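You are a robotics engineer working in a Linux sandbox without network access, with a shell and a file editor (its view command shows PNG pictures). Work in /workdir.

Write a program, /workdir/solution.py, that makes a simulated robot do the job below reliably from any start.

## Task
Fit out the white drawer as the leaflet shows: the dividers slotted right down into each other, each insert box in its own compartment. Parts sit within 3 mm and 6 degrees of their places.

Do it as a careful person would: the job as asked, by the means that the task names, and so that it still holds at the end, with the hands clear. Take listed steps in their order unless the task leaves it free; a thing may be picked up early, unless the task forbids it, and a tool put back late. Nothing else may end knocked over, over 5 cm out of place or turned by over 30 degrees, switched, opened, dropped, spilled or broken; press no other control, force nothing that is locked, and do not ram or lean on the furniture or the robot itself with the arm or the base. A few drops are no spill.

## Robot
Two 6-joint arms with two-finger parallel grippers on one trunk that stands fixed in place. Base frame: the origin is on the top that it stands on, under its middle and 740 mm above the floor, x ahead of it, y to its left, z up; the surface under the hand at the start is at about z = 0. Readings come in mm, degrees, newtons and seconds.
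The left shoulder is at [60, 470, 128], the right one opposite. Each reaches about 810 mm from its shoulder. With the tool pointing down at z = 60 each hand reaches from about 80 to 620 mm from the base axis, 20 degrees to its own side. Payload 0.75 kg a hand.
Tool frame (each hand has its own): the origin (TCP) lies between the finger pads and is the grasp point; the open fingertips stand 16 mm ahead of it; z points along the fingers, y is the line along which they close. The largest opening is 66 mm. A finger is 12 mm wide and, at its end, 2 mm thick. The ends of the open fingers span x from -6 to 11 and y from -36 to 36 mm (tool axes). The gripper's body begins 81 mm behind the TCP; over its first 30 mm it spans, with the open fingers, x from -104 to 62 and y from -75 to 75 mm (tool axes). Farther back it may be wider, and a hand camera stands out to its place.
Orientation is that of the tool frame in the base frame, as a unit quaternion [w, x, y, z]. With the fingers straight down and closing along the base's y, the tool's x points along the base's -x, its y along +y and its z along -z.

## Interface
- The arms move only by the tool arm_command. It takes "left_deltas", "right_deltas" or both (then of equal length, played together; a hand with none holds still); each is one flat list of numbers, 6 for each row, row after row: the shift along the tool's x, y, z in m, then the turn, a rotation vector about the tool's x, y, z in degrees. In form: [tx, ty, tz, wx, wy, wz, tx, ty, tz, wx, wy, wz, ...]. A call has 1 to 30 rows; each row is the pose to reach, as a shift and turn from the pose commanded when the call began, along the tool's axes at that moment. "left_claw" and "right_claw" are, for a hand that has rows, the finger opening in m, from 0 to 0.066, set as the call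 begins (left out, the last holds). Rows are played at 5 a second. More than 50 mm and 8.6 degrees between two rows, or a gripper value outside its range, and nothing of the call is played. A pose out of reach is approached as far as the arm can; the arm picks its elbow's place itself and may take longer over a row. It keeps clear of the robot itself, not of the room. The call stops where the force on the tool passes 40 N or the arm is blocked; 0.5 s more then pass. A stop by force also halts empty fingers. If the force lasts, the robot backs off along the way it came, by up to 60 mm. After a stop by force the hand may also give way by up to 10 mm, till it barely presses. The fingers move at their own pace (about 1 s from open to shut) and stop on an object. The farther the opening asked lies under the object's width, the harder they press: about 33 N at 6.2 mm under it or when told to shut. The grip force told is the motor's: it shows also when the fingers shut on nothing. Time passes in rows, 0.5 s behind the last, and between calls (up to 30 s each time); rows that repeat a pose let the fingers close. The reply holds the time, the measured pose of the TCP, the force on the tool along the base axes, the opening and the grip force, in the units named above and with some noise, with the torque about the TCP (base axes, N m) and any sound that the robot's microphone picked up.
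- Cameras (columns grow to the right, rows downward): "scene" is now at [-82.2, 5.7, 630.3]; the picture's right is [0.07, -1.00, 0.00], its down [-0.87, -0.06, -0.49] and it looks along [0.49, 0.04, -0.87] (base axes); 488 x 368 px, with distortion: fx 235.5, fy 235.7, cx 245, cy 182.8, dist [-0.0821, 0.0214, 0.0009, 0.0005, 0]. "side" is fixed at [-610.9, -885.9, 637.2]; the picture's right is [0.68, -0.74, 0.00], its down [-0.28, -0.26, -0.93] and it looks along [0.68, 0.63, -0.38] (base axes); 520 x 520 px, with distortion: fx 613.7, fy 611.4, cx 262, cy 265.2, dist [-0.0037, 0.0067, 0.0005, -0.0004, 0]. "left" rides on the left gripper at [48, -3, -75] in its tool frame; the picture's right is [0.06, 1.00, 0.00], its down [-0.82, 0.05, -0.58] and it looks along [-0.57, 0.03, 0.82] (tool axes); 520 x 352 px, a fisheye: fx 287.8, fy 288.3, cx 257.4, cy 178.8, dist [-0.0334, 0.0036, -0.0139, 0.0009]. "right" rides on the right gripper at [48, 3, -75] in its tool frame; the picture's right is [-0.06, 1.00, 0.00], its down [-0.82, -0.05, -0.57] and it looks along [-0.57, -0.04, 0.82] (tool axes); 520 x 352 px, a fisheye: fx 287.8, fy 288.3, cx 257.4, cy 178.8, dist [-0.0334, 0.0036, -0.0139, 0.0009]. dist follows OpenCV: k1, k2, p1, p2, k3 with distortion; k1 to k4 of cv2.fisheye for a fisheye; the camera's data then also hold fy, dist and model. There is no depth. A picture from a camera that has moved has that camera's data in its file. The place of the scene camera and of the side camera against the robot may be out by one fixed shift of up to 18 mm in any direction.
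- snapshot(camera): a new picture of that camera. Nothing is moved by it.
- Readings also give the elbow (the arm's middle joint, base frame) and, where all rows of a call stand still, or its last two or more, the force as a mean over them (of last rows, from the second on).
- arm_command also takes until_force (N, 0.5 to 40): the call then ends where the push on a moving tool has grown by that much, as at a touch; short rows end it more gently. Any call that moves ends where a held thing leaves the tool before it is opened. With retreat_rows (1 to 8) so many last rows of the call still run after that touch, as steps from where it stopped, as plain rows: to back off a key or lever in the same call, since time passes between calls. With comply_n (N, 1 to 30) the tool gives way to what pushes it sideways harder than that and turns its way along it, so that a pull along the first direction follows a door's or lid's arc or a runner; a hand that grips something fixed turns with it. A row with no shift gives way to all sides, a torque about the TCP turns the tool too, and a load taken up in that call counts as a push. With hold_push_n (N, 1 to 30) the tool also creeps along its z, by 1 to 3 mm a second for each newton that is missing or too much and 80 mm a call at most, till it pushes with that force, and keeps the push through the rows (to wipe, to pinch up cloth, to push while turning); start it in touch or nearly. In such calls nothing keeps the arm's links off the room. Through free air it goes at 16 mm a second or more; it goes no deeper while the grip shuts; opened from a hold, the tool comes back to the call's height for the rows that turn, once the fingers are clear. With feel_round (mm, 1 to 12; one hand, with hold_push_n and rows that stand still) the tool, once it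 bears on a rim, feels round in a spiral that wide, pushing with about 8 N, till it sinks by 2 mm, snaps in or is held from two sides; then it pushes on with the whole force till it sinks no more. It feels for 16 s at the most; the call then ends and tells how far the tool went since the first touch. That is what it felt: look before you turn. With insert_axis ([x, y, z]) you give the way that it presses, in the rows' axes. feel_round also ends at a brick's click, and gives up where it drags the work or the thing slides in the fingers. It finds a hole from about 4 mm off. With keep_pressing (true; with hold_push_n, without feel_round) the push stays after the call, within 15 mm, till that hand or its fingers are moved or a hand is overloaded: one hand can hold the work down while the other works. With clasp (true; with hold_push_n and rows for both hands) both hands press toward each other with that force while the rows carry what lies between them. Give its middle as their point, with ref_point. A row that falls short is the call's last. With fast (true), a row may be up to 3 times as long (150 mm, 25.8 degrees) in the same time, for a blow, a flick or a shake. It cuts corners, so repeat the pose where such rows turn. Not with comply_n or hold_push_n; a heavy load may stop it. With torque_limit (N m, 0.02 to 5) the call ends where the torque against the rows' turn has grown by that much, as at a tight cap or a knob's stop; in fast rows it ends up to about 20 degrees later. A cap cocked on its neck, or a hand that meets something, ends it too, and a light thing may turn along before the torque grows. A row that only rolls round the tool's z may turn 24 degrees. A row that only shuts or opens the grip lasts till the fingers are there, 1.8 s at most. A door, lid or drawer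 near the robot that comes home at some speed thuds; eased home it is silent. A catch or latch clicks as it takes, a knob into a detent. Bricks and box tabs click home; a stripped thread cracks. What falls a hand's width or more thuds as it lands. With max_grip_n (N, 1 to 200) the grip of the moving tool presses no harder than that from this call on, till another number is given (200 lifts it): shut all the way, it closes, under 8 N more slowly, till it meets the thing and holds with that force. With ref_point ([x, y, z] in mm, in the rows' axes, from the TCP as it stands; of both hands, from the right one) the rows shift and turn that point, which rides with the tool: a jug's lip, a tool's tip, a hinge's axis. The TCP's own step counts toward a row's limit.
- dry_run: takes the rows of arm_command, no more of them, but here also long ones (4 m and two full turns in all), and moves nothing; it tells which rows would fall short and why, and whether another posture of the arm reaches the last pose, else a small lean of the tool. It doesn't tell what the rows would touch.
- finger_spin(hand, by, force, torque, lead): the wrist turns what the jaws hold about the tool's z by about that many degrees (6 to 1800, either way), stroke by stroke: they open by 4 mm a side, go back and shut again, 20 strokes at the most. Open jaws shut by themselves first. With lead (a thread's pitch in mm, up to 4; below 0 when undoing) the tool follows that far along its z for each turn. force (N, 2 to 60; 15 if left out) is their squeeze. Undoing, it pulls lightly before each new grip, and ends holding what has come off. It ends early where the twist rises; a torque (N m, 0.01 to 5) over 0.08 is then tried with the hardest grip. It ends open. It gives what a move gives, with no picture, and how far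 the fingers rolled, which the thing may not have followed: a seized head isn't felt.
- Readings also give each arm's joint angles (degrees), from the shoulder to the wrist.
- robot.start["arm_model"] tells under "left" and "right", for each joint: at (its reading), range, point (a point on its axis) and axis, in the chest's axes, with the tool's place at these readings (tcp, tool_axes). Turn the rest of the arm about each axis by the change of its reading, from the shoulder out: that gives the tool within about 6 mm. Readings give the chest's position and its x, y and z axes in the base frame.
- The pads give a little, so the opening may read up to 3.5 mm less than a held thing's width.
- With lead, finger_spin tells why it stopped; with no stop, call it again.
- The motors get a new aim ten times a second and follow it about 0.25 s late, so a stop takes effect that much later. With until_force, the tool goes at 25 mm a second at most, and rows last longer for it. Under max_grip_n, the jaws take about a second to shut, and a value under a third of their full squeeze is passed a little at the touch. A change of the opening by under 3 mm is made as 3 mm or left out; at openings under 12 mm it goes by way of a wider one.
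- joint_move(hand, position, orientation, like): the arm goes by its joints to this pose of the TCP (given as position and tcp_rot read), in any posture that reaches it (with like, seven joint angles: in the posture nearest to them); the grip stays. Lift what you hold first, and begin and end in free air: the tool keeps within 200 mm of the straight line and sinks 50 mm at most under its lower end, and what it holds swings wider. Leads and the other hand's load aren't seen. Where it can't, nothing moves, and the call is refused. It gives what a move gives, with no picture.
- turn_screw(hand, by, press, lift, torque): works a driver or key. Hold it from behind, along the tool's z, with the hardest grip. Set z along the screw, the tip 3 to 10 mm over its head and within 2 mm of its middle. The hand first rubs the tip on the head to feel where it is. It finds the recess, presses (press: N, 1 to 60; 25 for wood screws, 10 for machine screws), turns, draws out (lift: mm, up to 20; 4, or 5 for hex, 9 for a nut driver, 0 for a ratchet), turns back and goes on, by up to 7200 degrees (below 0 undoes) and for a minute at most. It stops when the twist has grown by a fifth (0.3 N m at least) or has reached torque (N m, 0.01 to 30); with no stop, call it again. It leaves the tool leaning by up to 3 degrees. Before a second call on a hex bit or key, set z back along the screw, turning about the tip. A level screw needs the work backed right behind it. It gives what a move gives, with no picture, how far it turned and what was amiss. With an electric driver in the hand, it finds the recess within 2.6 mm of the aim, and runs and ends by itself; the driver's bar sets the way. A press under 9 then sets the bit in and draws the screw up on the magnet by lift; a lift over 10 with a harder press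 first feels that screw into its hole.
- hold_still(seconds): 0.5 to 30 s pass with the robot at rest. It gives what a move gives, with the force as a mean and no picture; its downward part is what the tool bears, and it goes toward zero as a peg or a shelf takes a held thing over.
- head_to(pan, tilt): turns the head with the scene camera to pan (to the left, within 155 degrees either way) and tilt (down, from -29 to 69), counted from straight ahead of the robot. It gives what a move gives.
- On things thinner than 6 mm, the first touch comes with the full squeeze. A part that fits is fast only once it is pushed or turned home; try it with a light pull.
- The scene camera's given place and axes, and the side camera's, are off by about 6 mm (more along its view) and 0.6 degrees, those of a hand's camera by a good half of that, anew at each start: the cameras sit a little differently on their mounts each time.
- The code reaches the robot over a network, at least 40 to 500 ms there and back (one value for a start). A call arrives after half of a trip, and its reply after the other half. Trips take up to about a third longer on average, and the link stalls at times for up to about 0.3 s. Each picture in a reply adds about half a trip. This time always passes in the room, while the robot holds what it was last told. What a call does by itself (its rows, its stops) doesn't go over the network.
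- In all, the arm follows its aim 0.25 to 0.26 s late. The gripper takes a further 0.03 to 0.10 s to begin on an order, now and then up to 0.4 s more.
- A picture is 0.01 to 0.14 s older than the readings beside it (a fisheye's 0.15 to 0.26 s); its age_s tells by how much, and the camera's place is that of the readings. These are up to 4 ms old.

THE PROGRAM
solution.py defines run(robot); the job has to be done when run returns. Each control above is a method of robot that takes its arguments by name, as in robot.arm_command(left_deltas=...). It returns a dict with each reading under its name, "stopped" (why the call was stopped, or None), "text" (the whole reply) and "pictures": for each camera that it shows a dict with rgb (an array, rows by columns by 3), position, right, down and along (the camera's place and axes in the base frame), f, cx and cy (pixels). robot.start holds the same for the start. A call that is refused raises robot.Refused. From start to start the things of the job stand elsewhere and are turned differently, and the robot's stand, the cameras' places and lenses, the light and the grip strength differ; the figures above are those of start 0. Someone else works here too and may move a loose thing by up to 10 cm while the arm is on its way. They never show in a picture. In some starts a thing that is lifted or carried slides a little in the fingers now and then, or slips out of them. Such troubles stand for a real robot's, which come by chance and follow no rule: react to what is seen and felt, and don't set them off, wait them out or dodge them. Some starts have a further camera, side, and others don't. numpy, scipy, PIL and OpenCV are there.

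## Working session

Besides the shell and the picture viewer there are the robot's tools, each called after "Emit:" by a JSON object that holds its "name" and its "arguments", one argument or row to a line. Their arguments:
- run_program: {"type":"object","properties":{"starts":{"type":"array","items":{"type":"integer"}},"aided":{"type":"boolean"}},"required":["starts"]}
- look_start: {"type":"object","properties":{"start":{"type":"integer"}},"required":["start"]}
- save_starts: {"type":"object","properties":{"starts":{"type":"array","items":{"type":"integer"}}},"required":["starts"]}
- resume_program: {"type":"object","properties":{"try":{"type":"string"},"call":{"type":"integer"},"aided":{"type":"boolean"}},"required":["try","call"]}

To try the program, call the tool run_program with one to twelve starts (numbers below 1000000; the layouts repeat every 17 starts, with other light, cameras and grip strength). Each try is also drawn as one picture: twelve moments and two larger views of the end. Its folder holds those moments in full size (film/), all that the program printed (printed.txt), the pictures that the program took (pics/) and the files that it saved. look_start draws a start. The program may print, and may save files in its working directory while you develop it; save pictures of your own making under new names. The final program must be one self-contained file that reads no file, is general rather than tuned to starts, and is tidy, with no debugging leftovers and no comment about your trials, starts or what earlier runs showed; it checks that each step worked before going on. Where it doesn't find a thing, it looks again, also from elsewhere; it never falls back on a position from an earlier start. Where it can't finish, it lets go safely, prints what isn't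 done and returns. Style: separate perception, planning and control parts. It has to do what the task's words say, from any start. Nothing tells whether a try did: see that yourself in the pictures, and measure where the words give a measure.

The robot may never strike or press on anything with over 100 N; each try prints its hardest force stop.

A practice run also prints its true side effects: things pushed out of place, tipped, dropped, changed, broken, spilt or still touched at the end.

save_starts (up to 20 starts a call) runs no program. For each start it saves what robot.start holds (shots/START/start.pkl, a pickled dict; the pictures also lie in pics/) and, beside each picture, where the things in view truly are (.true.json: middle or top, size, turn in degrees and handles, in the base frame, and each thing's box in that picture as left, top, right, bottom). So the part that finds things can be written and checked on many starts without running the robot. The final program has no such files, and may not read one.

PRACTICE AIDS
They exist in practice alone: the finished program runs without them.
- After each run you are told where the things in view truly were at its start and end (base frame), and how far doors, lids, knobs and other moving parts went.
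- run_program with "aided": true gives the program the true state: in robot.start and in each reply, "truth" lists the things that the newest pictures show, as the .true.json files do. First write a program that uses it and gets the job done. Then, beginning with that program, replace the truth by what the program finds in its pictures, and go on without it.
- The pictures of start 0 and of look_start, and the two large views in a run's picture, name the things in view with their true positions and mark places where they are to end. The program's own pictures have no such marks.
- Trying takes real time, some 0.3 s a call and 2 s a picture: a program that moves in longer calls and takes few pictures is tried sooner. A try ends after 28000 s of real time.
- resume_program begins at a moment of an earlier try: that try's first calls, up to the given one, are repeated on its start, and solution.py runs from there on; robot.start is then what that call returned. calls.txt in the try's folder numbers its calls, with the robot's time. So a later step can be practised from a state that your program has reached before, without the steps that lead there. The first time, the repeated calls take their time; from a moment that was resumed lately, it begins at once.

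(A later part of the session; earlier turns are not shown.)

```bash
cd /workdir && cat src/i_arm.py src/d_fit.py
```

```text
# ======================================================================
# Control: moving the arms
# ======================================================================

class Trouble(Exception):
    """A step did not work."""


class Play:
    """Learns how far the motors stay from their aims.

    Its unknowns: how the pose that the robot holds as commanded differs from ours (6), each joint's bias (6) and
    friction (6), and what the arm's weight adds to the shoulder's bias and friction (2).
    """

    JITTER = np.radians([0.11, 0.15, 0.24, 0.15, 0.22, 0.18])

    def __init__(self, hand):
        self.hand = hand
        self.state = np.radians(np.r_[np.zeros(6), 0, 0, 0.1, 0, 0, 0, 0.28, 0.27, 0.37, 0.13, 0.07, 0.27, 1.7, 0.6])
        self.covariance = np.diag(np.radians(np.r_[np.zeros(6), np.full(6, 0.2), np.full(6, 0.05), 0.2, 0.05]) ** 2)
        self.lose_track()

    def lose_track(self):
        """The commanded pose is no longer known, only that it is near the tool's."""
        self.anchor, self.state[:6] = self.hand.world[:3, 3], 0
        self.covariance[:6] = self.covariance[:, :6] = 0
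        self.covariance[:6, :6] = np.diag(spread((3, 3, 7), 0.8) ** 2)

    def _terms(self, joints, directions):
        _, points, axes = self.hand.chain.frames(joints)
        shifted = np.linalg.inv(np.hstack([np.cross(axes, self.anchor - points), axes]).T)
        weight = np.eye(6)[1] * (np.linalg.norm((points[2:4] - points[1])[:, :2], axis=1) @ (0.00083, 0.00129))
        return np.c_[shifted, np.eye(6), -np.diag(directions), weight, -weight * directions]

    def lag(self, joints, directions):
        return self._terms(joints, directions) @ self.state

    def variance(self, joints, directions):
        terms = self._terms(joints, directions)
        return terms @ self.covariance @ terms.T + np.diag(self.JITTER ** 2)

    def drift(self, travel):
        self.covariance[6:12, 6:12] += np.diag((self.JITTER * (0.08 + min(travel, 0.3))) ** 2)

    def learn(self, joints, directions, lag):
        moved = directions != 0
        terms = self._terms(joints, directions)[moved]
        gain = np.linalg.solve(self.variance(joints, directions)[np.ix_(moved, moved)], terms @ self.covariance).T
        self.state = self.state + gain @ (lag[moved] - terms @ self.state)
        self.covariance = self.covariance - gain @ terms @ self.covariance


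class Arm:
    """Drives one arm so that its hand truly gets to the wanted postures."""

    ROWS = 28         # in one call

    def __init__(self, robot, world, name):
        self.robot, self.world, self.name, self.hand = robot, world, name, world.hands[name]
        self.aim, self.play = self.hand.motors, Play(self.hand)

    def send(self, aims, claw=None, **options):
        """Plays one row for each set of joint aims."""
        chain = self.hand.chain
        for first in range(0, len(aims), self.ROWS):
            batch = aims[first:first + self.ROWS]
            rows = np.array([offset(chain.forward(self.aim), chain.forward(aim)) for aim in batch])
            options[self.name + "_deltas"] = np.c_[rows[:, :3] / 1000, np.degrees(rows[:, 3:])].ravel().tolist()
            if claw is not None:
                options[self.name + "_claw"] = claw / 1000
            try:
                reply = self.robot.arm_command(**options)
            except self.robot.Refused as refusal:
                raise Trouble(f"a move was refused: {refusal}") from refusal
            self.world.read(reply)
            self.aim = batch[-1]
            if reply["stopped"]:
                self.play.lose_track()
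                self.aim = self.hand.motors - self.play.lag(self.hand.motors, np.zeros(6))
                raise Trouble(reply["stopped"])

    def follow(self, postures, free=True, claw=None):
        """Goes through postures, one a row, leading each joint by its lag. In `free` air the lags are learnt."""
        motors = np.vstack([self.hand.motors, np.array(postures) - self.hand.error])
        aims, mark, directions = [], motors[0], np.zeros(6)
        for row in motors[1:]:
            moves = np.abs(row - mark) > np.radians(0.02)
            mark, directions = np.where(moves, row, mark), np.where(moves, np.sign(row - mark), directions)
            aims.append(row - self.play.lag(row, directions))
        self.play.drift(np.linalg.norm(motors[-1] - motors[0]))
        self.send(aims + aims[-1:] * 2, claw)
        if free:
            self.play.learn(self.hand.motors, directions, self.hand.motors - self.aim)

    def travel(self, goal, claw=None):
        """Goes to a posture on a route clear of everything."""
        stops = route(self.world, self.hand, goal)
        if stops is None:
            raise Trouble(f"the {self.name} arm finds no clear way")
        postures = [self.hand.joints]
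        for stop in stops:
            start = postures[-1]
            poses = [self.hand.chain.forward(q) for q in np.linspace(start, stop, 9)]
            rows = int(8 * (np.max(list(map(gap, poses, poses[1:])), 0) / (28, 5.2)).max()) + 3
            postures += [start + (stop - start) * t * t * (3 - 2 * t) for t in np.linspace(0, 1, rows + 1)[1:]]
        self.follow(postures[1:], claw=claw)

    def reach(self, tool):
        joints = posture_near(self.hand, tool)
        if joints is None:
            raise Trouble(f"a place is out of the {self.name} arm's reach")
        return joints

    def trace(self, tools, free=True, claw=None):
        """Goes through tool poses, one a row."""
        self.follow([self.reach(tool) for tool in tools], free, claw)

    def glide(self, tool, pace=12.0, free=True, claw=None):
        """Goes straight to a tool pose, by `pace` mm a row."""
        start = self.hand.world
        rows = int(max(np.divide(gap(start, tool), (pace, pace / 3)))) + 2
        self.trace([nudge(start, offset(start, tool) * t) for t in np.linspace(0, 1, rows + 1)[1:]], free, claw)

    def inch(self, point, goal, leeway):
        """A small move of a pose that rides on the hand toward a goal, given the leeway along each of its axes.

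        Every joint that moves brings its own scatter, so only those are used that gain more than they spoil.
        """
        rider = inverse(self.hand.world) @ point
        J = np.array([offset(point, nudge(self.hand.world, column * 1e-4) @ rider) for column in self.hand.basis().T])
        J, miss = J.T / 1e-4 / leeway[:, None], offset(point, goal) / leeway
        scatter = np.diag(self.play.variance(self.hand.motors, np.zeros(6))) * (J ** 2).sum(0)

        def tried(used):
            step = np.linalg.solve((J * used).T @ (J * used) + np.eye(6) / np.radians(6) ** 2, (J * used).T @ miss)
            return ((miss - J @ step) ** 2).sum() + scatter @ used, step

        _, step = min(map(tried, list(itertools.product((0, 1), repeat=6))[1:]), key=lambda option: option[0])
        self.follow([self.hand.joints + step * t for t in (0.5, 1.0)])

    def grip(self, opening, **options):
        self.send([self.aim] * 5, opening, **options)


# ======================================================================
# Perception: fitting the things' edges to pictures
# ======================================================================

TELLING = np.array([1.0, 1.0, 0.2])       # how much each of the LOOKS tells; brightness changes with the light


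def looks_of(rgb):
    """Warmth, redness and log brightness, as in LOOKS."""
    r, g, b = np.moveaxis(np.maximum(rgb, 0), -1, 0)
    return np.stack([(r - b) / (r + b + 12), (r - g) / (r + g + 12), np.log((r + g + b) / 3 + 12)], -1)


def unshaded(looks):
    """The looks less the warmth and redness that shade brings with it."""
    return looks + looks[..., 2:] * np.float32((0.15, 0.055, 0))


def correlate(seen, shown, drawn, region):
    """Slides drawn layers, within a region, over seen ones, where shown: their likeness and overlap at each shift."""
    def total(a, b):
        return cv2.matchTemplate(np.float32(shown * a), np.float32(region * b), cv2.TM_CCORR)

    overlap = total(1, 1) + 1
    both = seen_only = drawn_only = 0
    for a, b in zip(seen, drawn):
        sum_a, sum_b = total(a, 1), total(1, b)
        both = both + total(a, b) - sum_a * sum_b / overlap
        seen_only = seen_only + total(a * a, 1) - sum_a ** 2 / overlap
        drawn_only = drawn_only + total(1, b * b) - sum_b ** 2 / overlap
    return both / (np.sqrt(np.maximum(seen_only * drawn_only, 0)) * 0.8 + 0.2 * drawn_only + 0.05), overlap


class View:
    """A picture, the frame of its camera and a mask of what the robot hides in it."""

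    def __init__(self, picture, camera, hidden=None):
        self.picture, self.camera = picture, camera
        self.hidden = np.zeros(picture.rgb.shape[:2], np.uint8) if hidden is None else hidden
        self._coarse = {}

    def project(self, points):
        return self.picture.project(apply(inverse(self.camera.world), points))

    def shows(self, pixels):
        return self.picture.covers(pixels) & (sample(self.hidden, pixels, cv2.INTER_NEAREST) == 0)

    def trace(self, things, pixels):
        """Distance, surface and face number (-1: none of the things) seen at pixels."""
        C = self.camera.world
        rays = self.picture.rays(pixels).reshape(-1, 3) @ C[:3, :3].T
        distance, surface, face = np.full(len(rays), np.inf), np.full(len(rays), TABLE), np.full(len(rays), -1)
        for number, thing in enumerate(things):
            T = inverse(thing.world)
            d, s, f = thing.shape.cast(apply(T, C[:3, 3]), rays @ T[:3, :3].T)
            first = d < distance
            distance[first], surface[first], face[first] = d[first], s[first], 3 * number + f[first]
        return [a.reshape(pixels.shape[:-1]) for a in (distance, surface, face)]

    def across(self, points, tangents, grain):
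        """Pixels of edge points, a step across the edge at each, and the steps that a mm along each axis makes.

        A step is a pixel long or, close to the camera, `grain` mm.
        """
        pixels = self.project(points)
        slope = np.stack([self.project(points + 0.1 * axis) - pixels for axis in (X, Y, Z)], -1) / 0.1
        along = unit(np.einsum("nij,nj->ni", slope, tangents))
        normals = np.c_[along[:, 1], -along[:, 0]]
        gain = np.einsum("ni,nij->nj", normals, slope)
        length = np.maximum(np.linalg.norm(gain, axis=1) * grain, 1.0)[:, None]
        return pixels, normals * length, gain / length

    def slopes(self, frame, points, gain, owners):
        """How far the owners' points move in the picture (by gain) with each unknown of a frame."""
        T = frame.world
        rides = {owner: owner.rides_on(frame) - self.camera.rides_on(frame) for owner in set(owners)}
        gain = gain @ T[:3, :3] * np.array([rides[owner] for owner in owners])[:, None]
        return np.hstack([gain, np.cross(apply(inverse(T), points), gain)]) @ frame.basis()

    def on_level(self, pixels, height):
        """The points at a height that are seen at pixels."""
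        C = self.camera.world
        rays = self.picture.rays(pixels) @ C[:3, :3].T
        return C[:3, 3] + rays * (height - C[2, 3]) / np.minimum(rays[..., 2:], -1e-3)

    def coarse(self, scale):
        """Pixels, looks and validity of the picture at a coarser scale."""
        if scale not in self._coarse:
            size = self.picture.size // scale
            pixels = (np.stack(np.meshgrid(*map(np.arange, size)), -1) + 0.5) * scale - 0.5
            looks = looks_of(cv2.resize(self.picture.rgb, tuple(size), interpolation=cv2.INTER_AREA))
            self._coarse[scale] = pixels, looks - np.median(looks, (0, 1)), self.shows(pixels).astype(np.float32)
        return self._coarse[scale]

    def match_colours(self, things, tracked, reach, scale):
        """Slides the drawn colours of the tracked things over the picture: best likeness and its shift."""
        pixels, seen, shown = self.coarse(scale)
        corners = self.project(np.vstack([apply(thing.world, thing.shape.corners) for thing in tracked])) / scale
        margin = 4 + 0.1 * np.ptp(corners, axis=0)
        (left, top), (right, bottom) = np.clip([corners.min(0) - margin, corners.max(0) + margin],
                                               0, shown.shape[::-1]).astype(int)
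        if min(right - left, bottom - top) < 3:
            return 0.0, np.zeros(2)
        _, surface, face = self.trace(things, pixels[top:bottom, left:right])
        mine = np.isin(face // 3, [things.index(thing) for thing in tracked]).astype(np.uint8)
        if not mine.any():
            return 0.0, np.zeros(2)
        region = cv2.dilate(mine, np.ones((7, 7), np.uint8)).astype(np.float32)
        pad = reach // scale
        window = np.s_[top:bottom + 2 * pad, left:right + 2 * pad]
        seen, drawn = (np.moveaxis(unshaded(looks) * TELLING, -1, 0) for looks in (seen, LOOKS[surface]))
        score, overlap = correlate([np.pad(layer, pad)[window] for layer in seen], np.pad(shown, pad)[window], drawn, region)
        score *= (overlap / overlap.max()) ** 0.15
        return score.max(), (np.array(np.unravel_index(score.argmax(), score.shape))[::-1] - pad) * scale


class Probes:
    """Short scan lines across the edges that a view should show, and the edges found along them."""

    STEP = 0.5        # px between the readings of a scan line

    def __init__(self, view, points, tangents, owners, expected, leeway, trust, reach, grain=0.0):
        self.view, self.points, self.owners, self.trust = view, points, owners, trust
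        self.pixels, self.normals, self.gain = view.across(points, tangents, grain)
        self.contrast = np.linalg.norm(expected * TELLING, axis=1) > 0.1
        self._scan(expected, leeway, reach)

    def _scan(self, expected, leeway, reach):
        s = np.arange(-reach - 2, reach + 2.01, self.STEP)
        line = self.pixels[:, None] + self.normals[:, None] * s[:, None]
        aside = self.normals[:, None, ::-1] * (1, -1)
        rgb = np.mean([sample(self.view.picture.rgb, line + k * aside, cv2.INTER_CUBIC) for k in (-1.2, 0, 1.2)], 0)
        slope = ndimage.gaussian_filter1d(rgb, 1.2, 1, order=1) / self.STEP
        strength = np.linalg.norm(slope @ np.array([(0.25, 0.25, 0.25), (1, 0, -1), (0.5, -0.5, 0)]).T, axis=-1)
        before, here, after = strength[:, 3:-5], strength[:, 4:-4], strength[:, 5:-3]
        peak = (here > before) & (here >= after)
        self.found = s[4:-4] + peak * self.STEP * 0.5 * (after - before) / np.maximum(2 * here - before - after, 1e-6)
        looks = looks_of(rgb)
        change = looks[:, 7:-1] - looks[:, 1:-7]
        likeness = np.exp(-0.5 * ((unshaded(change - expected[:, None]) / leeway[:, None]) ** 2).sum(-1))
        clarity = here / (rgb[:, 4:-4].mean(-1) + 40)
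        shown = self.view.shows(line)
        self.quality = peak * likeness * clarity ** 2 / (clarity ** 2 + 0.06 ** 2) * shown[:, 4:-4]


def probe_things(view, things, tracked, reach):
    """Probes on the visible edges of the tracked things, or None; the other things only hide them."""
    ends = np.concatenate([apply(thing.world, thing.shape.edges) for thing in tracked])
    owners = np.concatenate([[thing] * len(thing.shape.edges) for thing in tracked])
    pixels, spacing = view.project(ends), 5.0 if view.picture.fisheye else 3.0
    counts = np.minimum(np.linalg.norm(pixels[:, 1] - pixels[:, 0], axis=1) / spacing + 0.3, 80).astype(int)
    edge = np.repeat(np.arange(len(ends)), counts)
    share = (np.arange(len(edge)) - (np.cumsum(counts) - counts)[edge] + 0.5) / counts[edge]
    run = ends[edge, 1] - ends[edge, 0]
    points, tangents = ends[edge, 0] + run * share[:, None], unit(run)
    grain = np.array([owner.shape.grain for owner in owners])[edge]
    pixels, normals, _ = view.across(points, tangents, grain)
    keep = np.flatnonzero(view.shows(pixels))
    if len(keep):
        distance = np.linalg.norm(points[keep] - view.camera.world[:3, 3], axis=1)
        keep = keep[view.trace(things, pixels[keep])[0] > distance - 0.5]
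    if not len(keep):
        return None
    _, surface, face = view.trace(things, pixels[keep] + normals[keep] * np.array([-2.2, -0.3, 0.3, 2.2])[:, None, None])
    looks = LOOKS[surface]
    inner, outer = looks[2] - looks[1], looks[3] - looks[0]
    clean = (surface[0] == surface[1]) & (surface[2] == surface[3]) & (face[0] == face[1]) & (face[2] == face[3])
    stark = (inner[:, 0] * outer[:, 0] > 0.01) & (np.abs(outer[:, 0] - inner[:, 0]) < 1.2 * np.abs(inner[:, 0]))
    trust = np.where(stark, np.where(clean, 1.0, 0.4), 0.25 * (clean & (face[1] % 3 != face[2] % 3)))
    trust /= 1 + np.bincount(edge[keep], trust > 0)[edge[keep]] / 12
    used = trust > 0
    if not used.any():
        return None
    leeway = np.where((surface == PAPER).any(0)[:, None], (0.12, 0.08, 1.0), (0.06, 0.045, 1.0)) + 0.45 * np.abs(outer)
    leeway[(np.abs(looks[..., 1]) > 0.2).all(0), :2] += 0.2        # strong colours change with the light
    keep = keep[used]
    bulges = np.concatenate([thing.shape.bulges @ thing.world[:3, :3].T for thing in tracked])[edge[keep]]
    outward = unit(np.cross(tangents[keep], points[keep] - view.camera.world[:3, 3]))
    jut = (outward * bulges).sum(1)
    worn = (jut - np.clip(jut, -1, 1)) * [owner.shape.rounding for owner in owners[edge[keep]]]
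    return Probes(view, points[keep] - outward * worn[:, None], tangents[keep], owners[edge[keep]],
                  outer[used], leeway[used], trust[used], reach, grain[keep])


class Belief:
    """The joint uncertainty of all frames: of the things, the hands and the scene camera."""

    def __init__(self):
        self.frames, self.covariance = [], np.zeros((0, 0))

    def span(self, frames):
        return np.concatenate([6 * self.frames.index(frame) + np.arange(6) for frame in frames])

    def doubt(self, *frames):
        return self.covariance[np.ix_(self.span(frames), self.span(frames))]

    def loosen(self, frame, deviations, about=pose()):
        """Adds uncertainty, given in the axes of a pose `about` within the frame."""
        R, lever = about[:3, :3], np.cross(about[:3, 3], about[:3, :3].T).T
        moves = np.block([[R, lever], [np.zeros((3, 3)), R]]) * deviations
        self.covariance[np.ix_(self.span([frame]), self.span([frame]))] += moves @ moves.T

    def reset(self, frame, deviations, about=pose()):
        if frame not in self.frames:
            self.frames.append(frame)
            self.covariance = np.pad(self.covariance, (0, 6))
        self.covariance[self.span([frame])] = self.covariance[:, self.span([frame])] = 0
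        self.loosen(frame, deviations, about)

    def save(self):
        return self.covariance.copy(), [(frame, dict(vars(frame))) for frame in self.frames]

    def restore(self, saved):
        self.covariance, self.frames = saved[0].copy(), [frame for frame, _ in saved[1]]
        for frame, state in saved[1]:
            vars(frame).update(state)

    def fit(self, views, things, tracked, reaches, slide=0):
        """Fits the tracked things in the views and passes what that tells on to all other frames.

        With `slide` (px), the things' colours are first slid onto those in each picture.
        """
        riders = list(tracked) + [view.camera for view in views]
        involved = [frame for frame in self.frames if any(rider.rides_on(frame) for rider in riders)]
        fit = Fit(involved, self.doubt(*involved))
        for view in views if slide else ():
            fit.slide(view, tracked[0], view.match_colours(things, tracked, slide, 4 if slide > 20 else 2)[1])
        fit.run(lambda reach: [probe_things(view, things, tracked, reach) for view in views], reaches)
        gain = np.linalg.solve(fit.prior, self.covariance[self.span(involved)]).T
        for frame, step in zip(self.frames, (gain @ fit.moved).reshape(-1, 6)):
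            if frame not in involved:
                frame.correct(step)
        self.covariance = self.covariance - gain @ (fit.prior - fit.covariance) @ gain.T
        self.covariance = (self.covariance + self.covariance.T) / 2
        return fit


class Fit:
    """Corrects frames, within their prior covariance, so that predicted edges meet pictured ones."""

    NOISE = 0.35      # px
    CLUTTER = 0.06    # an edge of less quality than this counts as not found

    def __init__(self, frames, prior):
        self.frames, self.prior, self.covariance = frames, prior, prior
        self.moved, self.score, self.probes = np.zeros(len(prior)), 0.0, []
        self.owners = self.matched = self.trust = np.zeros(0)

    def slide(self, view, thing, shift):
        """The likeliest correction that shifts a thing so in a picture."""
        middle = np.tile(thing.middle, (2, 1))
        gain = np.stack([view.project(middle[0] + axis) - view.project(middle[0]) for axis in (X, Y, Z)], -1)
        J = np.hstack([view.slopes(frame, middle, gain, [thing, thing]) for frame in self.frames])
        self._correct(self.prior @ J.T @ np.linalg.solve(J @ self.prior @ J.T + 2 * np.eye(2), shift))

    def run(self, probe, reaches):
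        """`probe(reach)` gives the Probes for the frames as they stand."""
        for reach in reaches:
            self.probes = [p for p in probe(reach) if p]
            if self.probes:
                self._improve(reach)
        return self

    def support(self, *things):
        """The share of the things' clear edges that was found; 0 if hardly any is in view."""
        trust = self.trust * np.array([not things or owner in things for owner in self.owners], bool)
        return float(trust @ self.matched) / (trust.sum() + 0.5)

    def evidence(self):
        """What the edges found say for the fit, less what those not found say against it."""
        return float(self.trust @ (3.0 * self.matched - 2))

    def _correct(self, step):
        self.moved = self.moved + step
        for frame, part in zip(self.frames, step.reshape(-1, 6)):
            frame.correct(part)

    def _improve(self, reach):
        J = np.block([[p.view.slopes(frame, p.points, p.gain, p.owners) for frame in self.frames] for p in self.probes])
        quality, found, trust, contrast, self.owners = (np.concatenate([getattr(p, name) for p in self.probes])
                                                        for name in ("quality", "found", "trust", "contrast", "owners"))
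        stiffness = np.linalg.inv(self.prior)
        best = np.argsort(-quality, 1)[:, :max(3, int(reach * 0.6))]
        quality, found = np.take_along_axis(quality, best, 1), np.take_along_axis(found, best, 1)

        def settle(step, widths):
            for width in widths:
                pull = quality * np.exp(-0.5 * np.minimum(((found - (J @ step)[:, None]) / width) ** 2, 60))
                match, pull = pull.max(1), pull ** 2
                aim = (pull * found).sum(1) / np.maximum(pull.sum(1), 1e-30)
                weight = trust * match / (match + 2 * self.CLUTTER) / max(self.NOISE, width / 2) ** 2
                information = J.T * weight @ J + stiffness
                step = np.linalg.solve(information, J.T @ (weight * aim) - stiffness @ self.moved)
            total = step + self.moved
            return trust @ np.log1p(match / self.CLUTTER) - 0.5 * total @ stiffness @ total, step, information, match

        results = [settle(np.zeros(len(self.prior)), np.geomspace(reach / 2, 0.7, 10))]
        if reach > 5:
            results += [settle(step, np.geomspace(2.5, 0.7, 7)) for step in self._guesses(J, quality, found, trust, reach)]
        self.score, step, information, match = max(results, key=lambda result: result[0])
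        self.covariance = np.linalg.inv(information)
        self.matched, self.trust = match > self.CLUTTER, trust * contrast
        self._correct(step)

    def _guesses(self, J, quality, found, trust, reach):
        """The most promising of many steps drawn from the frames' uncertainty."""
        draws = np.random.default_rng(0).standard_normal((100 * reach, len(J.T))) @ np.linalg.cholesky(self.prior).T
        shifts = draws @ J.T
        scale = min(1.0, 0.55 * reach / max(shifts.std(), 1e-6))
        grid = np.arange(-reach - 6, reach + 7)
        table = (quality[..., None] * np.exp(-0.5 * ((found[..., None] - grid) / 2.0) ** 2)).max(1)
        cells = np.clip(np.rint(shifts * scale - grid[0]).astype(int), 0, len(grid) - 1)
        scores = np.log1p(table / (3 * self.CLUTTER))[np.arange(len(J)), cells] @ trust
        return draws[np.argsort(-scores)[:reach]] * scale
```

```bash
cd /workdir && cat src/e_hand.py src/f_survey.py; cat dev/suffix.py
```

```text
# ======================================================================
# Perception: the robot in its own pictures
# ======================================================================

FINGERTIPS = pose((3.8, 0, 16.5))       # the middle of the fingers' ends, in the tool frame
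# Outline of the finger on the +y side, in the tool frame with the gripper shut.
FINGER_EDGES = np.array([((-24.8, 6.5, -50), (-1.1, 0.1, 16.5)), ((-1.1, 0.1, 16.5), (8.8, 0.1, 16.5)),
                         ((8.8, 1.9, 16.5), (16.9, 18.2, -23)), ((25.1, 10, -43.1), (25.1, 24.6, -43.1))])
KNUCKLE, KNUCKLE_RADIUS = np.array([17.1, 26.6, -49.3]), 10.1
MIRROR = np.array([1, -1, 1])


def knuckle_points(degrees):
    angles = np.radians(degrees)
    return KNUCKLE + KNUCKLE_RADIUS * np.c_[np.cos(angles), 0 * angles, np.sin(angles)]


def finger_outline(opening):
    """Points and tangents of the outline of both fingers as the hand's camera sees it."""
    arc = knuckle_points(np.linspace(25, -55, 9))
    points, tangents = [(arc[1:] + arc[:-1]) / 2], [unit(arc[1:] - arc[:-1])]
    for (a, b), count in zip(FINGER_EDGES, (24, 5, 20, 8)):
        points.append(a + (b - a) * (np.arange(count)[:, None] + 1) / (count + 1))
        tangents.append(np.tile(unit(b - a), (count, 1)))
    points, tangents = np.vstack(points) + Y * opening / 2, np.vstack(tangents)
    return np.r_[points, points * MIRROR], np.r_[tangents, -tangents * MIRROR]


def fit_mount(mount, shots):
    """Finds how the camera sits on the hand from (picture, opening) pairs that show its fingers."""
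    hand = Frame(pose())
    camera = Frame(mount, hand)

    def probe(reach):
        for picture, opening in shots:
            points, tangents = finger_outline(opening)
            each = np.ones((len(points), 1))
            yield Probes(View(picture, camera), points, tangents, np.array([hand] * len(points)),
                         each * (-0.07, -0.04, 1.0), each * (0.08, 0.06, 1.05), each[:, 0] * 0.5, reach)

    fit = Fit([camera], np.diag(spread(4.0, 0.35) ** 2)).run(probe, (30, 16, 8, 3, 2))
    return camera.local, fit.support()


def fill_outline(mask, view, points, value=1):
    """Fills a closed outline whose sides are straight in the world."""
    run = np.roll(points, -1, 0) - points
    dense = (points[:, None] + run[:, None] * np.linspace(0, 1, 8, endpoint=False)[:, None]).reshape(-1, 3)
    cv2.fillPoly(mask, [np.rint(view.project(dense)).astype(np.int32)], value)


def finger_mask(view, tool, opening):
    """What its own fingers hide from a hand's camera."""
    outline = np.vstack([(-35, 9.3, -79), FINGER_EDGES[0], FINGER_EDGES[1, 1], FINGER_EDGES[2, 0], (18.3, 21.1, -30),
                         knuckle_points(np.linspace(50, -60, 7)), (21, 27, -60), (20, 27, -85)])
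    knuckle = knuckle_points(np.linspace(60, -60, 7))
    mask = np.zeros(view.hidden.shape, np.uint8)
    for part in (outline, np.r_[knuckle[1:], knuckle[:0:-1] - Y * 19]):
        for side in (1, MIRROR):
            fill_outline(mask, view, apply(tool, (part + Y * opening / 2) * side))
    return cv2.dilate(mask, np.ones((7, 7), np.uint8))


def beads(a, b, radius, count):
    """A row of spheres (x, y, z, radius) from a to b."""
    return np.c_[np.linspace(a, b, count), np.full(count, radius)]


def moved_balls(T, balls):
    return np.c_[apply(T, balls[:, :3]), balls[:, 3]]


FINGER_BALLS = np.vstack([beads((0, 1, 15.5), (-23, 7, -50), 1, 9), beads((8, 1, 15.5), (17, 6, -33), 1, 7),
                          beads((8, 1, 15.5), (18, 21, -30), 1, 7), beads((0, 1, 15.5), (-21, 26, -45), 1, 9),
                          beads((17, 12, -49), (17, 22, -49), 11, 2), beads((-15, 17, -66), (8, 17, -66), 16, 2)])
GRIPPER_BALLS = [np.vstack([beads((x, -63, -95), (x, 63, -95), 18, 7) for x in (-14, 14)]),
                 np.vstack([beads((-45, y, -126), (-88, y, -112), 21, 3) for y in (-12, 12)]),
                 beads((52, 0, -81), (34, 0, -98), 16, 2), beads((0, 0, -130), (0, 0, -200), 42, 3)]


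def gripper_balls(opening):
    """Spheres round the fingers and the gripper, in convex groups, in the tool frame."""
    finger = FINGER_BALLS + (0, opening / 2, 0, 0)
    return [finger, finger * (1, -1, 1, 1)] + GRIPPER_BALLS


def arm_balls(chain, joints, opening):
    """The same in the world, with the forearm and the upper arm."""
    T, (shoulder, _, elbow, wrist, _, _), _ = chain.frames(joints)
    return ([moved_balls(T, group) for group in gripper_balls(opening)]
            + [beads(elbow, wrist, 42, 7), beads(shoulder, elbow, 45, 7)])


def ball_mask(view, groups):
    """What groups of spheres hide from a camera."""
    mask = np.zeros(view.hidden.shape, np.uint8)
    C = view.camera.world
    ring = np.c_[np.cos(np.arange(8) * np.pi / 4), np.sin(np.arange(8) * np.pi / 4)]
    for group in groups:
        sight = group[:, :3] - C[:3, 3]
        ahead = unit(sight) @ C[:3, 2] > 0.2
        if ahead.any():
            radii = 2 + 1.1 * view.picture.focal[0] * group[ahead, 3] / np.linalg.norm(sight[ahead], axis=1)
            rim = view.project(group[ahead, :3])[:, None] + radii[:, None, None] * ring
            cv2.fillConvexPoly(mask, cv2.convexHull(np.rint(rim).astype(np.int32).reshape(-1, 2)), 1)
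    return mask


# ======================================================================
# Perception: finding things on the table and reading the leaflet
# ======================================================================

STANDING = np.array([1, 1, 0.002, 0.002, 0.002, 1])      # what may vary of a thing that stands on a level top
PLAN_CENTRE, PLAN_SCALE = np.array([126.3, 0, 69.7]), 0.514      # the plan from above, on the leaflet
COMPARTMENTS = [(PITCH * (column - 1.5), PITCH * (row - 1)) for row in range(3) for column in range(4)]
# For the things that stand on the table: the turns worth trying.
TURNS = {"drawer": range(0, 360, 15), "long holder": range(0, 180, 15), "short holder": range(0, 180, 15),
         "red": range(0, 90, 30), "blue": range(0, 90, 30)}


def in_reach(points):
    return (np.abs(np.asarray(points)[..., :2] - (370, 0)) < (350, 570)).all(-1)


def explained(view, things):
    """Mask of the pixels that show known things, but for the leaflet's foot: things may stand before that."""
    pixels = view.coarse(2)[0]
    distance, surface, _ = view.trace(things, pixels)
    low = distance > np.linalg.norm(view.on_level(pixels, 15.0) - view.camera.world[:3, 3], axis=-1)
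    mask = np.isfinite(distance) & ~((surface == PAPER) & low)
    return cv2.dilate(cv2.resize(mask.astype(np.uint8), tuple(view.picture.size)), np.ones((3, 3), np.uint8))


def standing_poses(view, others, group):
    """The poses on the table of group[0], with what rides on it, in which the colours match a view best."""
    root, things, yaws = group[0], others + group, TURNS[group[0].kind]
    scale = 2 if root.kind in BOXES else 4
    rest = View(view.picture, view.camera, view.hidden | explained(view, others))

    def slid(x, y, yaw, seen, drawn, reach, scale):
        root.local = on_table(x, y, yaw)
        likeness, shift = seen.match_colours(drawn, group, reach, scale)
        step = view.on_level(view.project(root.middle) + shift, root.middle[2]) - root.middle
        taken = any(other.contains(root.middle + step) for other in others if other.kind == root.kind)
        return likeness * (in_reach(root.middle + step) and not taken), x + step[0], y + step[1], yaw

    seeds, places = view.on_level(view.coarse(72)[0], 30.0).reshape(-1, 3), []
    for _, x, y, _ in sorted(slid(x, y, yaw, rest, group, 48, scale) for x, y, _ in seeds[in_reach(seeds)] for yaw in yaws)[::-1]:
        if len(places) < 8 and all(np.hypot(x - place[0], y - place[1]) > 60 for place in places):
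            places.append((x, y))
    spots = [max(slid(x, y, yaw, view, things, 16, scale) for yaw in yaws) for x, y in places]
    spots = [max(slid(x, y, yaw + way * yaws.step / 3, view, things, 8, scale // 2) for way in (-1, 0, 1))
             for _, x, y, yaw in spots]
    lookalikes = yaws if root.kind in BOXES else (0, 180) if root.kind == "drawer" else [0]
    return [on_table(x, y, yaw + way) for _, x, y, yaw in spots for way in lookalikes]


def colour_evidence(view, things, surfaces):
    """For each pixel of the halved picture, from 1 to -1: how much it is of the colour of one of the surfaces."""
    pixels, looks, shown = view.coarse(2)
    surface = view.trace(things, pixels)[1]
    valid = (shown > 0) & (surface != PAPER) & in_reach(view.on_level(pixels, 0.0))
    cast = np.median((looks - LOOKS[surface])[valid], 0) if valid.any() else 0
    unlike = np.linalg.norm(unshaded((looks - cast)[..., None, :] - LOOKS)[..., :2], axis=-1)
    own = np.isin(range(len(LOOKS)), surfaces)
    return np.float32(np.clip((unlike[..., ~own].min(-1) - unlike[..., own].min(-1)) / 0.1, -1, 1) * valid)


class Relief:
    """How far the table reaches in an overview, and how high the things on it rise."""

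    CELL, CORNER, CELLS = 2.0, np.array([0, -600]), (380, 600)

    def __init__(self, overview, things):
        cells = np.stack(np.meshgrid(*map(np.arange, self.CELLS)), -1) * self.CELL + self.CORNER
        heights, self.top = np.zeros((2, *cells.shape[:2]), np.float32)
        for thing in things:
            sky, T = thing.middle * (1, 1, 0) + 1e4 * Z, inverse(thing.world)
            near = np.linalg.norm(cells - sky[:2], axis=-1) < np.linalg.norm(np.ptp(thing.shape.extent, axis=0)) / 2
            rays = unit(np.insert(cells[near], 2, 0, axis=1) - sky)
            depth = -rays[:, 2] * thing.shape.cast(apply(T, sky), rays @ T[:3, :3].T)[0]
            heights[near] = np.maximum(heights[near], sky[2] - depth)
        self.heights = cv2.erode(heights, np.ones((3, 3)))
        bare = ndimage.binary_opening(colour_evidence(overview, things, [TABLE]) > 0.2, np.ones((5, 5)))
        points = (overview.on_level(overview.coarse(2)[0][bare], 0.0)[:, :2] - self.CORNER) / self.CELL
        if len(points):
            cv2.fillConvexPoly(self.top, cv2.convexHull(points.astype(np.int32)), 1)

    def _read(self, layer, points):
        return sample(layer, (points[..., :2] - self.CORNER) / self.CELL, cv2.INTER_NEAREST)

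    def over_table(self, points):
        return self._read(self.top, points)

    def clearance(self, points):
        return points[..., 2] - self._read(self.heights, points)


class Traces:
    """Where views, the last an overview, show a part's colour that no known thing explains; and how it may lie there."""

    def __init__(self, views, things, kind):
        self.kind, self.size = kind, np.ptp(SHAPES[kind].extent, axis=0)
        self.centring = pose(-SHAPES[kind].extent.mean(0))
        self.points, self.areas = map(np.vstack, zip(*self._skin()))
        self.relief = Relief(views[-1], things)
        self.maps = [(view, *self._evidence(view, things)) for view in views]

    def _skin(self):
        """Points over each face of the part's outline block, with the area and the normal that each stands for."""
        for axis, side in itertools.product(range(3), (-1, 1)):
            ticks = [((np.arange(count) + 0.5) / count - 0.5) * size for size, count in zip(self.size, self.size // 12 + 1)]
            ticks[axis] = [side * self.size[axis] / 2]
            points = np.array(list(itertools.product(*ticks)))
            yield points, np.tile(side * np.eye(3)[axis] * self.size.prod() / self.size[axis] / len(points), (len(points), 1))

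    def _evidence(self, view, things):
        """The colour's evidence, but none for it where known things have that colour too; and their distance."""
        pixels, own = view.coarse(2)[0], np.append(SHAPES[self.kind].surfaces, [OAK] * (self.kind in DIVIDERS))
        distance, surface, _ = view.trace(things, pixels)
        known = ndimage.binary_dilation(np.isin(surface, own), np.ones((3, 3)))
        evidence = np.minimum(colour_evidence(view, things, own), ~known * self.relief.over_table(view.on_level(pixels, 0.0)))
        return evidence, np.float32(np.minimum(distance, 1e4))

    def _placed(self, poses):
        return np.einsum("nij,pj->npi", poses[:, :3, :3], self.points) + poses[:, None, :3, 3]

    def score(self, poses):
        """The area of unexplained colour that the part would explain, for poses of its middle."""
        points, areas, total = self._placed(poses), np.einsum("nij,pj->npi", poses[:, :3, :3], self.areas), 0
        for view, evidence, depth in self.maps:
            sight, pixels = view.camera.world[:3, 3] - points, (view.project(points) - 0.5) / 2
            distance = np.linalg.norm(sight, axis=-1)
            shown = (distance < sample(depth, pixels, cv2.INTER_NEAREST) + 5) & view.picture.covers(2 * pixels)
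            total = total + (np.maximum((areas * sight).sum(-1), 0) / distance * shown * sample(evidence, pixels)).sum(1)
        return total / len(self.maps)

    def hover(self, poses):
        """How far the part would be over what lies beneath it."""
        return self.relief.clearance(self._placed(poses)).min(1)

    def poses(self):
        """The likeliest poses, from a random search."""
        dice, spots = np.random.default_rng(0), []
        for view, evidence, _ in self.maps:
            weight = np.maximum(cv2.blur(evidence, (2, 2)), 1e-3).ravel().astype(float) ** 3
            spots.append(view.on_level(dice.choice(view.coarse(2)[0].reshape(-1, 2), 2500, p=weight / weight.sum()), 25.0))
        spots = np.vstack(spots)
        angles = dice.uniform(0, 180, (len(spots), 3)) * (1, 0, 1)
        angles[::2, 2] = 90 * np.round(angles[::2, 2] / 90)
        along = Rotation.from_euler("ZYX", angles, degrees=True).apply(X) * (self.size[0] - 30)
        states = np.c_[(spots + along * dice.uniform(-0.5, 0.5, (len(spots), 1)))[:, :2], angles]

        def laid(states):
            poses = np.tile(pose(), (len(states), 1, 1))
            poses[:, :3, :3], poses[:, :2, 3] = Rotation.from_euler("ZYX", states[:, 2:], degrees=True).as_matrix(), states[:, :2]
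            poses[:, 2, 3] = -self.hover(poses)
            return poses

        states = states[np.argsort(-self.score(laid(states)))[:80]]
        for stride in np.geomspace(14, 1, 14):
            steps = dice.normal(0, stride, (12, *states.shape)) * (dice.random((12, *states.shape)) < 0.6)
            tries = np.r_[[states], states + steps * (1, 1, 100 / self.size[0], 60 / self.size[0], 2.5)]
            scores = self.score(laid(tries.reshape(-1, 5))).reshape(tries.shape[:2])
            states = tries[scores.argmax(0), np.arange(len(states))]
        kept = []
        for new in laid(states)[np.argsort(-scores.max(0))]:
            if len(kept) < 4 and all(cdist(*self._placed(np.array([new, old]))).min(1).max() > 14 for old in kept):
                kept.append(new)
        flips = [turn(X, 0), turn(X, 180)] + [turn(axis, way) for axis in (X, Y) for way in (-90, 90)] * (self.kind in BOXES)
        poses = [middle @ flip @ self.centring for middle in kept for flip in flips]
        return [T for T in poses if T[2, 2] > -0.8]         # a short fall does not stand it on its head


def misplaced_slots(view, things, divider):
    """The move, along or over, that brings a divider's slots to where a view of its face shows them; None if they are."""
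    T = divider.world
    slots, depths = (SHORT_AT, (29, 34, 39)) if divider.kind == "long" else (LONG_AT, (6, 11, 16))
    eye = apply(inverse(T), view.camera.world[:3, 3])
    shifts = sorted(range(-60, 61, 2), key=abs)
    moves = [pose(X * shift) @ flip for flip in (pose(), above(turn(X, 180), BOARD_HEIGHT)) for shift in shifts]
    points = np.array([[[(x + aside, 0, z) for z in depths] for x in slots] for aside in (-9, 0, 9)])
    points = np.stack([apply(move, points) for move in moves], 1) + Y * np.sign(eye[1]) * BOARD / 2
    pixels = view.project(apply(T, points))
    shown = (view.shows(pixels) & (np.abs(unit(eye - points)[..., 1]) > 0.4)
             & (view.trace(things, pixels)[0] > np.linalg.norm(eye - points, axis=-1) - 5))
    before, slot, after = looks_of(sample(view.picture.rgb, pixels)) * TELLING
    contrast = np.linalg.norm(slot - (before + after) / 2, axis=-1) - 2 * np.linalg.norm(before - after, axis=-1)
    contrast = np.sqrt(np.maximum(contrast * shown.all(0), 0).min(-1)).sum(-1)
    note('  slots', contrast[:5].max(), contrast.max(), contrast.argmax())
    return moves[contrast.argmax()] if contrast.max() > 1.3 * contrast[:5].max() + 0.2 else None


def best_fit(belief, views, others, group, candidates, doubt, weigh):
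    """Fits group[0], with what rides on it, from each candidate pose: the best one's merit, support and belief."""
    root, things = group[0], others + group
    start, results = belief.save(), [(0.0, 0.0, 0.0, None)]
    for candidate in candidates:
        root.local = candidate
        belief.reset(root, doubt, inverse(candidate) @ on_table(*root.middle[:2], yaw_of(candidate), root.middle[2]))
        fit = belief.fit(views, things, group, (14, 10, 6, 3, 3) if views[0].picture.fisheye else (8, 4, 3, 3))
        merit = fit.support() * np.mean([view.match_colours(things, group, 0, 1 + view.picture.fisheye)[0] for view in views])
        results.append((merit * weigh(fit), merit, fit.support(), belief.save()))
        belief.restore(start)
    return max(results, key=lambda result: result[0])[1:]


def find_standing(belief, views, others, group):
    """The belief with group[0] and its riders at their place on the table, or None if they aren't seen."""
    root = group[0]
    merit, support, found = best_fit(belief, views, others, group, [root.local] + standing_poses(views[0], others, group),
                                     spread(8, TURNS[root.kind].step / 3) * STANDING,
                                     lambda fit: not any(other.contains(root.middle) for other in others))
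    note('search', root.kind, merit, support)
    return found if support > 0.7 and merit > 0.35 else None


def find_fallen(belief, views, others, part, nests):
    """The same for a part that may lie any way up, on anything."""
    traces = Traces(views, others, part.kind)
    candidates = traces.poses() + nests
    most = traces.score(candidates @ inverse(traces.centring)).max()

    def weigh(fit):
        middle = (part.local @ inverse(traces.centring))[None]
        rests = abs(traces.hover(middle)[0]) < 25
        return rests * np.clip(traces.score(middle)[0] / most + 0.3, 0, 1) * max(fit.evidence(), 0) ** 0.3

    merit, support, found = best_fit(belief, views, others, [part], candidates if most > 100 else [], spread(5, 7), weigh)
    note('search', part.kind, merit, support, most)
    return found if support > 0.7 and merit > 0.4 else None


def find_leaflet(belief, view, leaflet):
    """The same for the leaflet: its print is slid along all planes that lean as it does and face the robot."""
    cell, reach = 6, 400
    x, z = np.meshgrid(np.arange(SHEET_WIDTH) - SHEET_WIDTH / 2, np.arange(SHEET_HEIGHT // cell * cell))
    ink = sum(dark * (x >= x0) * (x < x1) * (z >= z0) * (z < z1) for x0, x1, z0, z1, dark in SHEET_PRINT)
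    ink = cv2.resize(ink, None, fx=1 / cell, fy=1 / cell, interpolation=cv2.INTER_AREA)
    rows, columns = np.indices(np.add(ink.shape, (0, 2 * reach // cell))) + 0.5
    strip = np.dstack([columns * cell - reach - SHEET_WIDTH / 2, 0 * rows, rows * cell])
    darkness = -looks_of(cv2.GaussianBlur(view.picture.rgb, (0, 0), 0.8))[..., 2]

    def swept(yaw, distance):
        plane = turn(Z, yaw) @ pose(Y * distance) @ turn(X, -SHEET_LEAN)
        pixels = view.project(apply(plane, strip))
        seen = cv2.morphologyEx(sample(darkness, pixels), cv2.MORPH_TOPHAT, np.ones((19, 19)))
        score, overlap = correlate([np.minimum(seen, 1)], view.shows(pixels), [ink], np.ones(ink.shape))
        score *= np.sqrt(overlap / ink.size)
        return score.max(), yaw, distance, plane @ pose(X * (score.argmax() * cell - reach))

    _, yaw, distance, _ = max(swept(yaw, distance) for yaw in range(-130, -49, 10) for distance in range(250, 750, 10))
    score, _, _, leaflet.local = max(swept(yaw + a, distance + b) for a in range(-6, 7) for b in range(-16, 17, 2))
    note('search', 'leaflet', score, 0)
    return belief.save() if score > 0.45 else None


def read_plan(view, things, leaflet):
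    """The compartments (x, y in the drawer) that the plan gives to each colour, or None if it can't be read."""
    patch = np.array(list(itertools.product((-5, 0, 5), [0], (-5, 0, 5))))
    centres = PLAN_CENTRE + PLAN_SCALE * np.insert(COMPARTMENTS, 1, 0, axis=1)
    pixels = view.project(apply(leaflet.world, centres[:, None] + patch))
    shown = view.shows(pixels) & (view.trace(things, pixels)[1] == PAPER)
    colours = looks_of(sample(view.picture.rgb, pixels))[..., :2]
    colours -= np.median(colours, (0, 1))
    plan = {}
    for kind, surface in zip(BOXES, (RED, BLUE)):
        share = colours @ LOOKS[surface, :2] / (LOOKS[surface, :2] ** 2).sum()
        votes = ((share > 0.35) & shown).sum(1)
        plan[kind] = [place for place, vote, seen in zip(COMPARTMENTS, votes, shown.sum(1)) if vote > seen / 2]
    return plan if all(len(places) == 2 for places in plan.values()) else None


# ---------------------------------------------------------------- dev logging
import pickle as _pk, time as _tm, traceback as _tb, os as _os
np.set_printoptions(suppress=True,precision=1,linewidth=220)
_D6=np.array([1,1,1,57.3,57.3,57.3]); _LOG=[]; _REC=[]; _N={'call':0,'t':0,'truth':None,'look':0}
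def note(*a):
    _LOG.append('[%d %.0fs] '%(_N['call'],_N['t'])+' '.join(('%.2f'%x if isinstance(x,(float,np.floating)) else str(x)) for x in a))
def _draw(view,fit,sc=1.2):
    im=np.clip(view.picture.rgb[...,::-1],0,255).astype(np.uint8)
    im=cv2.resize(im,None,fx=sc,fy=sc,interpolation=cv2.INTER_CUBIC)
    cs,_=cv2.findContours(view.hidden,cv2.RETR_LIST,cv2.CHAIN_APPROX_SIMPLE)
    cv2.drawContours(im,[((c+.5)*sc).astype(np.int32) for c in cs],-1,(255,128,0),1)
    o=0
    for p in fit.probes:
        if p.view is view:
            for u,m,c in zip(view.project(p.points) if 0 else p.pixels,fit.matched[o:],p.contrast): cv2.circle(im,tuple((((u+.5)*sc-.5)*16).astype(int)),11,((0,200,0) if m else (0,0,255)) if c else ((200,200,0) if m else (200,0,200)),-1,cv2.LINE_AA,4)
        o+=len(p.pixels)
    return im
def _state(w):
    fr=list(w.hands.values())+list(w.cameras.values())+w.things
    ix=lambda f:None if f is None else fr.index(f)
    return dict(frames=[dict(local=f.local.copy(),parent=ix(f.parent),kind=f.kind,**({k:getattr(f,k) for k in('motors','error','opening','name')} if isinstance(f,Hand) else {})) for f in fr],cams=list(w.cameras),bf=[ix(f) if f in fr else None for f in w.belief.frames],cov=w.belief.covariance.copy()),fr
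_track=World.track; _FITS=[]
def note_fit(fit,focus,blur): _FITS.append((fit,fit.support(focus),fit.support(),blur))
def _tr(self,views,focus,*a,**k):
    st,fr=_state(self); e0={h:x.world.copy() for h,x in self.hands.items()}; l0=focus.local.copy(); _FITS.clear()
    ok=_track(self,views,focus,*a,**k)
    f=max(_FITS,key=lambda r:r[1]+r[2])[0]
    names=[[n for n,c in self.cameras.items() if c is v.camera][0] for v in views]
    _REC.append(dict(state=st,after=_state(self)[0]['frames'],focus=fr.index(focus),pics=[(n,getattr(v.picture,'number',0)) for n,v in zip(names,views)],truth=_N['truth']))
    note('LOOK' if ok and len(_FITS)==1 else 'HARDLY' if ok else 'NOTSEEN',len(_REC)-1,focus.kind,*['sup %.2f all %.2f blur %.1f;'%r[1:] for r in _FITS],*[n[0]+str(offset(e0[n],self.hands[n].world)*_D6) for n in names if n in HANDS],'f',offset(l0,focus.local)*_D6)
    for n,v in zip(names,views): cv2.imwrite('o%03d_%s.jpg'%(len(_REC)-1,n),_draw(v,f),[1,85])
    return ok
World.track=_tr
_srch=World.search
def _sr(self,views,thing,fallen=False):
    st,fr=_state(self); ok=_srch(self,views,thing,fallen)
    if fallen:
        names=[[n for n,c in self.cameras.items() if c is v.camera][0] for v in views]
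        _REC.append(dict(state=st,after=st['frames'],focus=None,search=thing.kind,masks=[np.packbits(v.hidden>0) for v in views],pics=[(n,getattr(v.picture,'number',0)) for n,v in zip(names,views)],truth=_N['truth'],found=thing.world if ok else None))
        note('SEARCH',len(_REC)-1,ok)
    return ok
World.search=_sr
_pinit=Picture.__init__
def _pi(self,d): _pinit(self,d); self.number=d.get('number',0)
Picture.__init__=_pi
class _Spy:
    def __init__(s,r): s.r=r; s.start=r.start; s.Refused=r.Refused; s.calls=[]
    def __getattr__(s,n):
        def f(**k):
            if _tm.time()-_N.setdefault('t0',_tm.time())>_N.get('limit',1800): raise RuntimeError('dev time limit')
            r=getattr(s.r,n)(**k); _N['call']+=1; _N['t']=r.get('time_s',_N['t'])
            for p in r.get('pictures',{}).values(): p['number']=_N['call']
            if r.get('truth'): _N['truth']=r['truth']
            s.calls.append((n,k,{a:({c:{x:y for x,y in p.items() if x!='rgb'} for c,p in b.items()} if a=='pictures' else b) for a,b in r.items()}))
            if r.get('stopped') or 'sound' in r: note('STOP/SOUND',r.get('stopped'),r.get('sound'))
            return r
        return f
_run=run
def run(robot):
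    spy=_Spy(robot); t0=_tm.time()
    try: _run(spy)
    except Exception:
        note(_tb.format_exc()); print(_tb.format_exc()[-600:])
    note('END real',_tm.time()-t0)
    open('log.txt','w').write('\n'.join(_LOG)+'\n')
    _pk.dump(dict(rec=_REC,calls=spy.calls,start={k:v for k,v in robot.start.items() if k!='pictures'}),open('rec.pkl','wb'))
```

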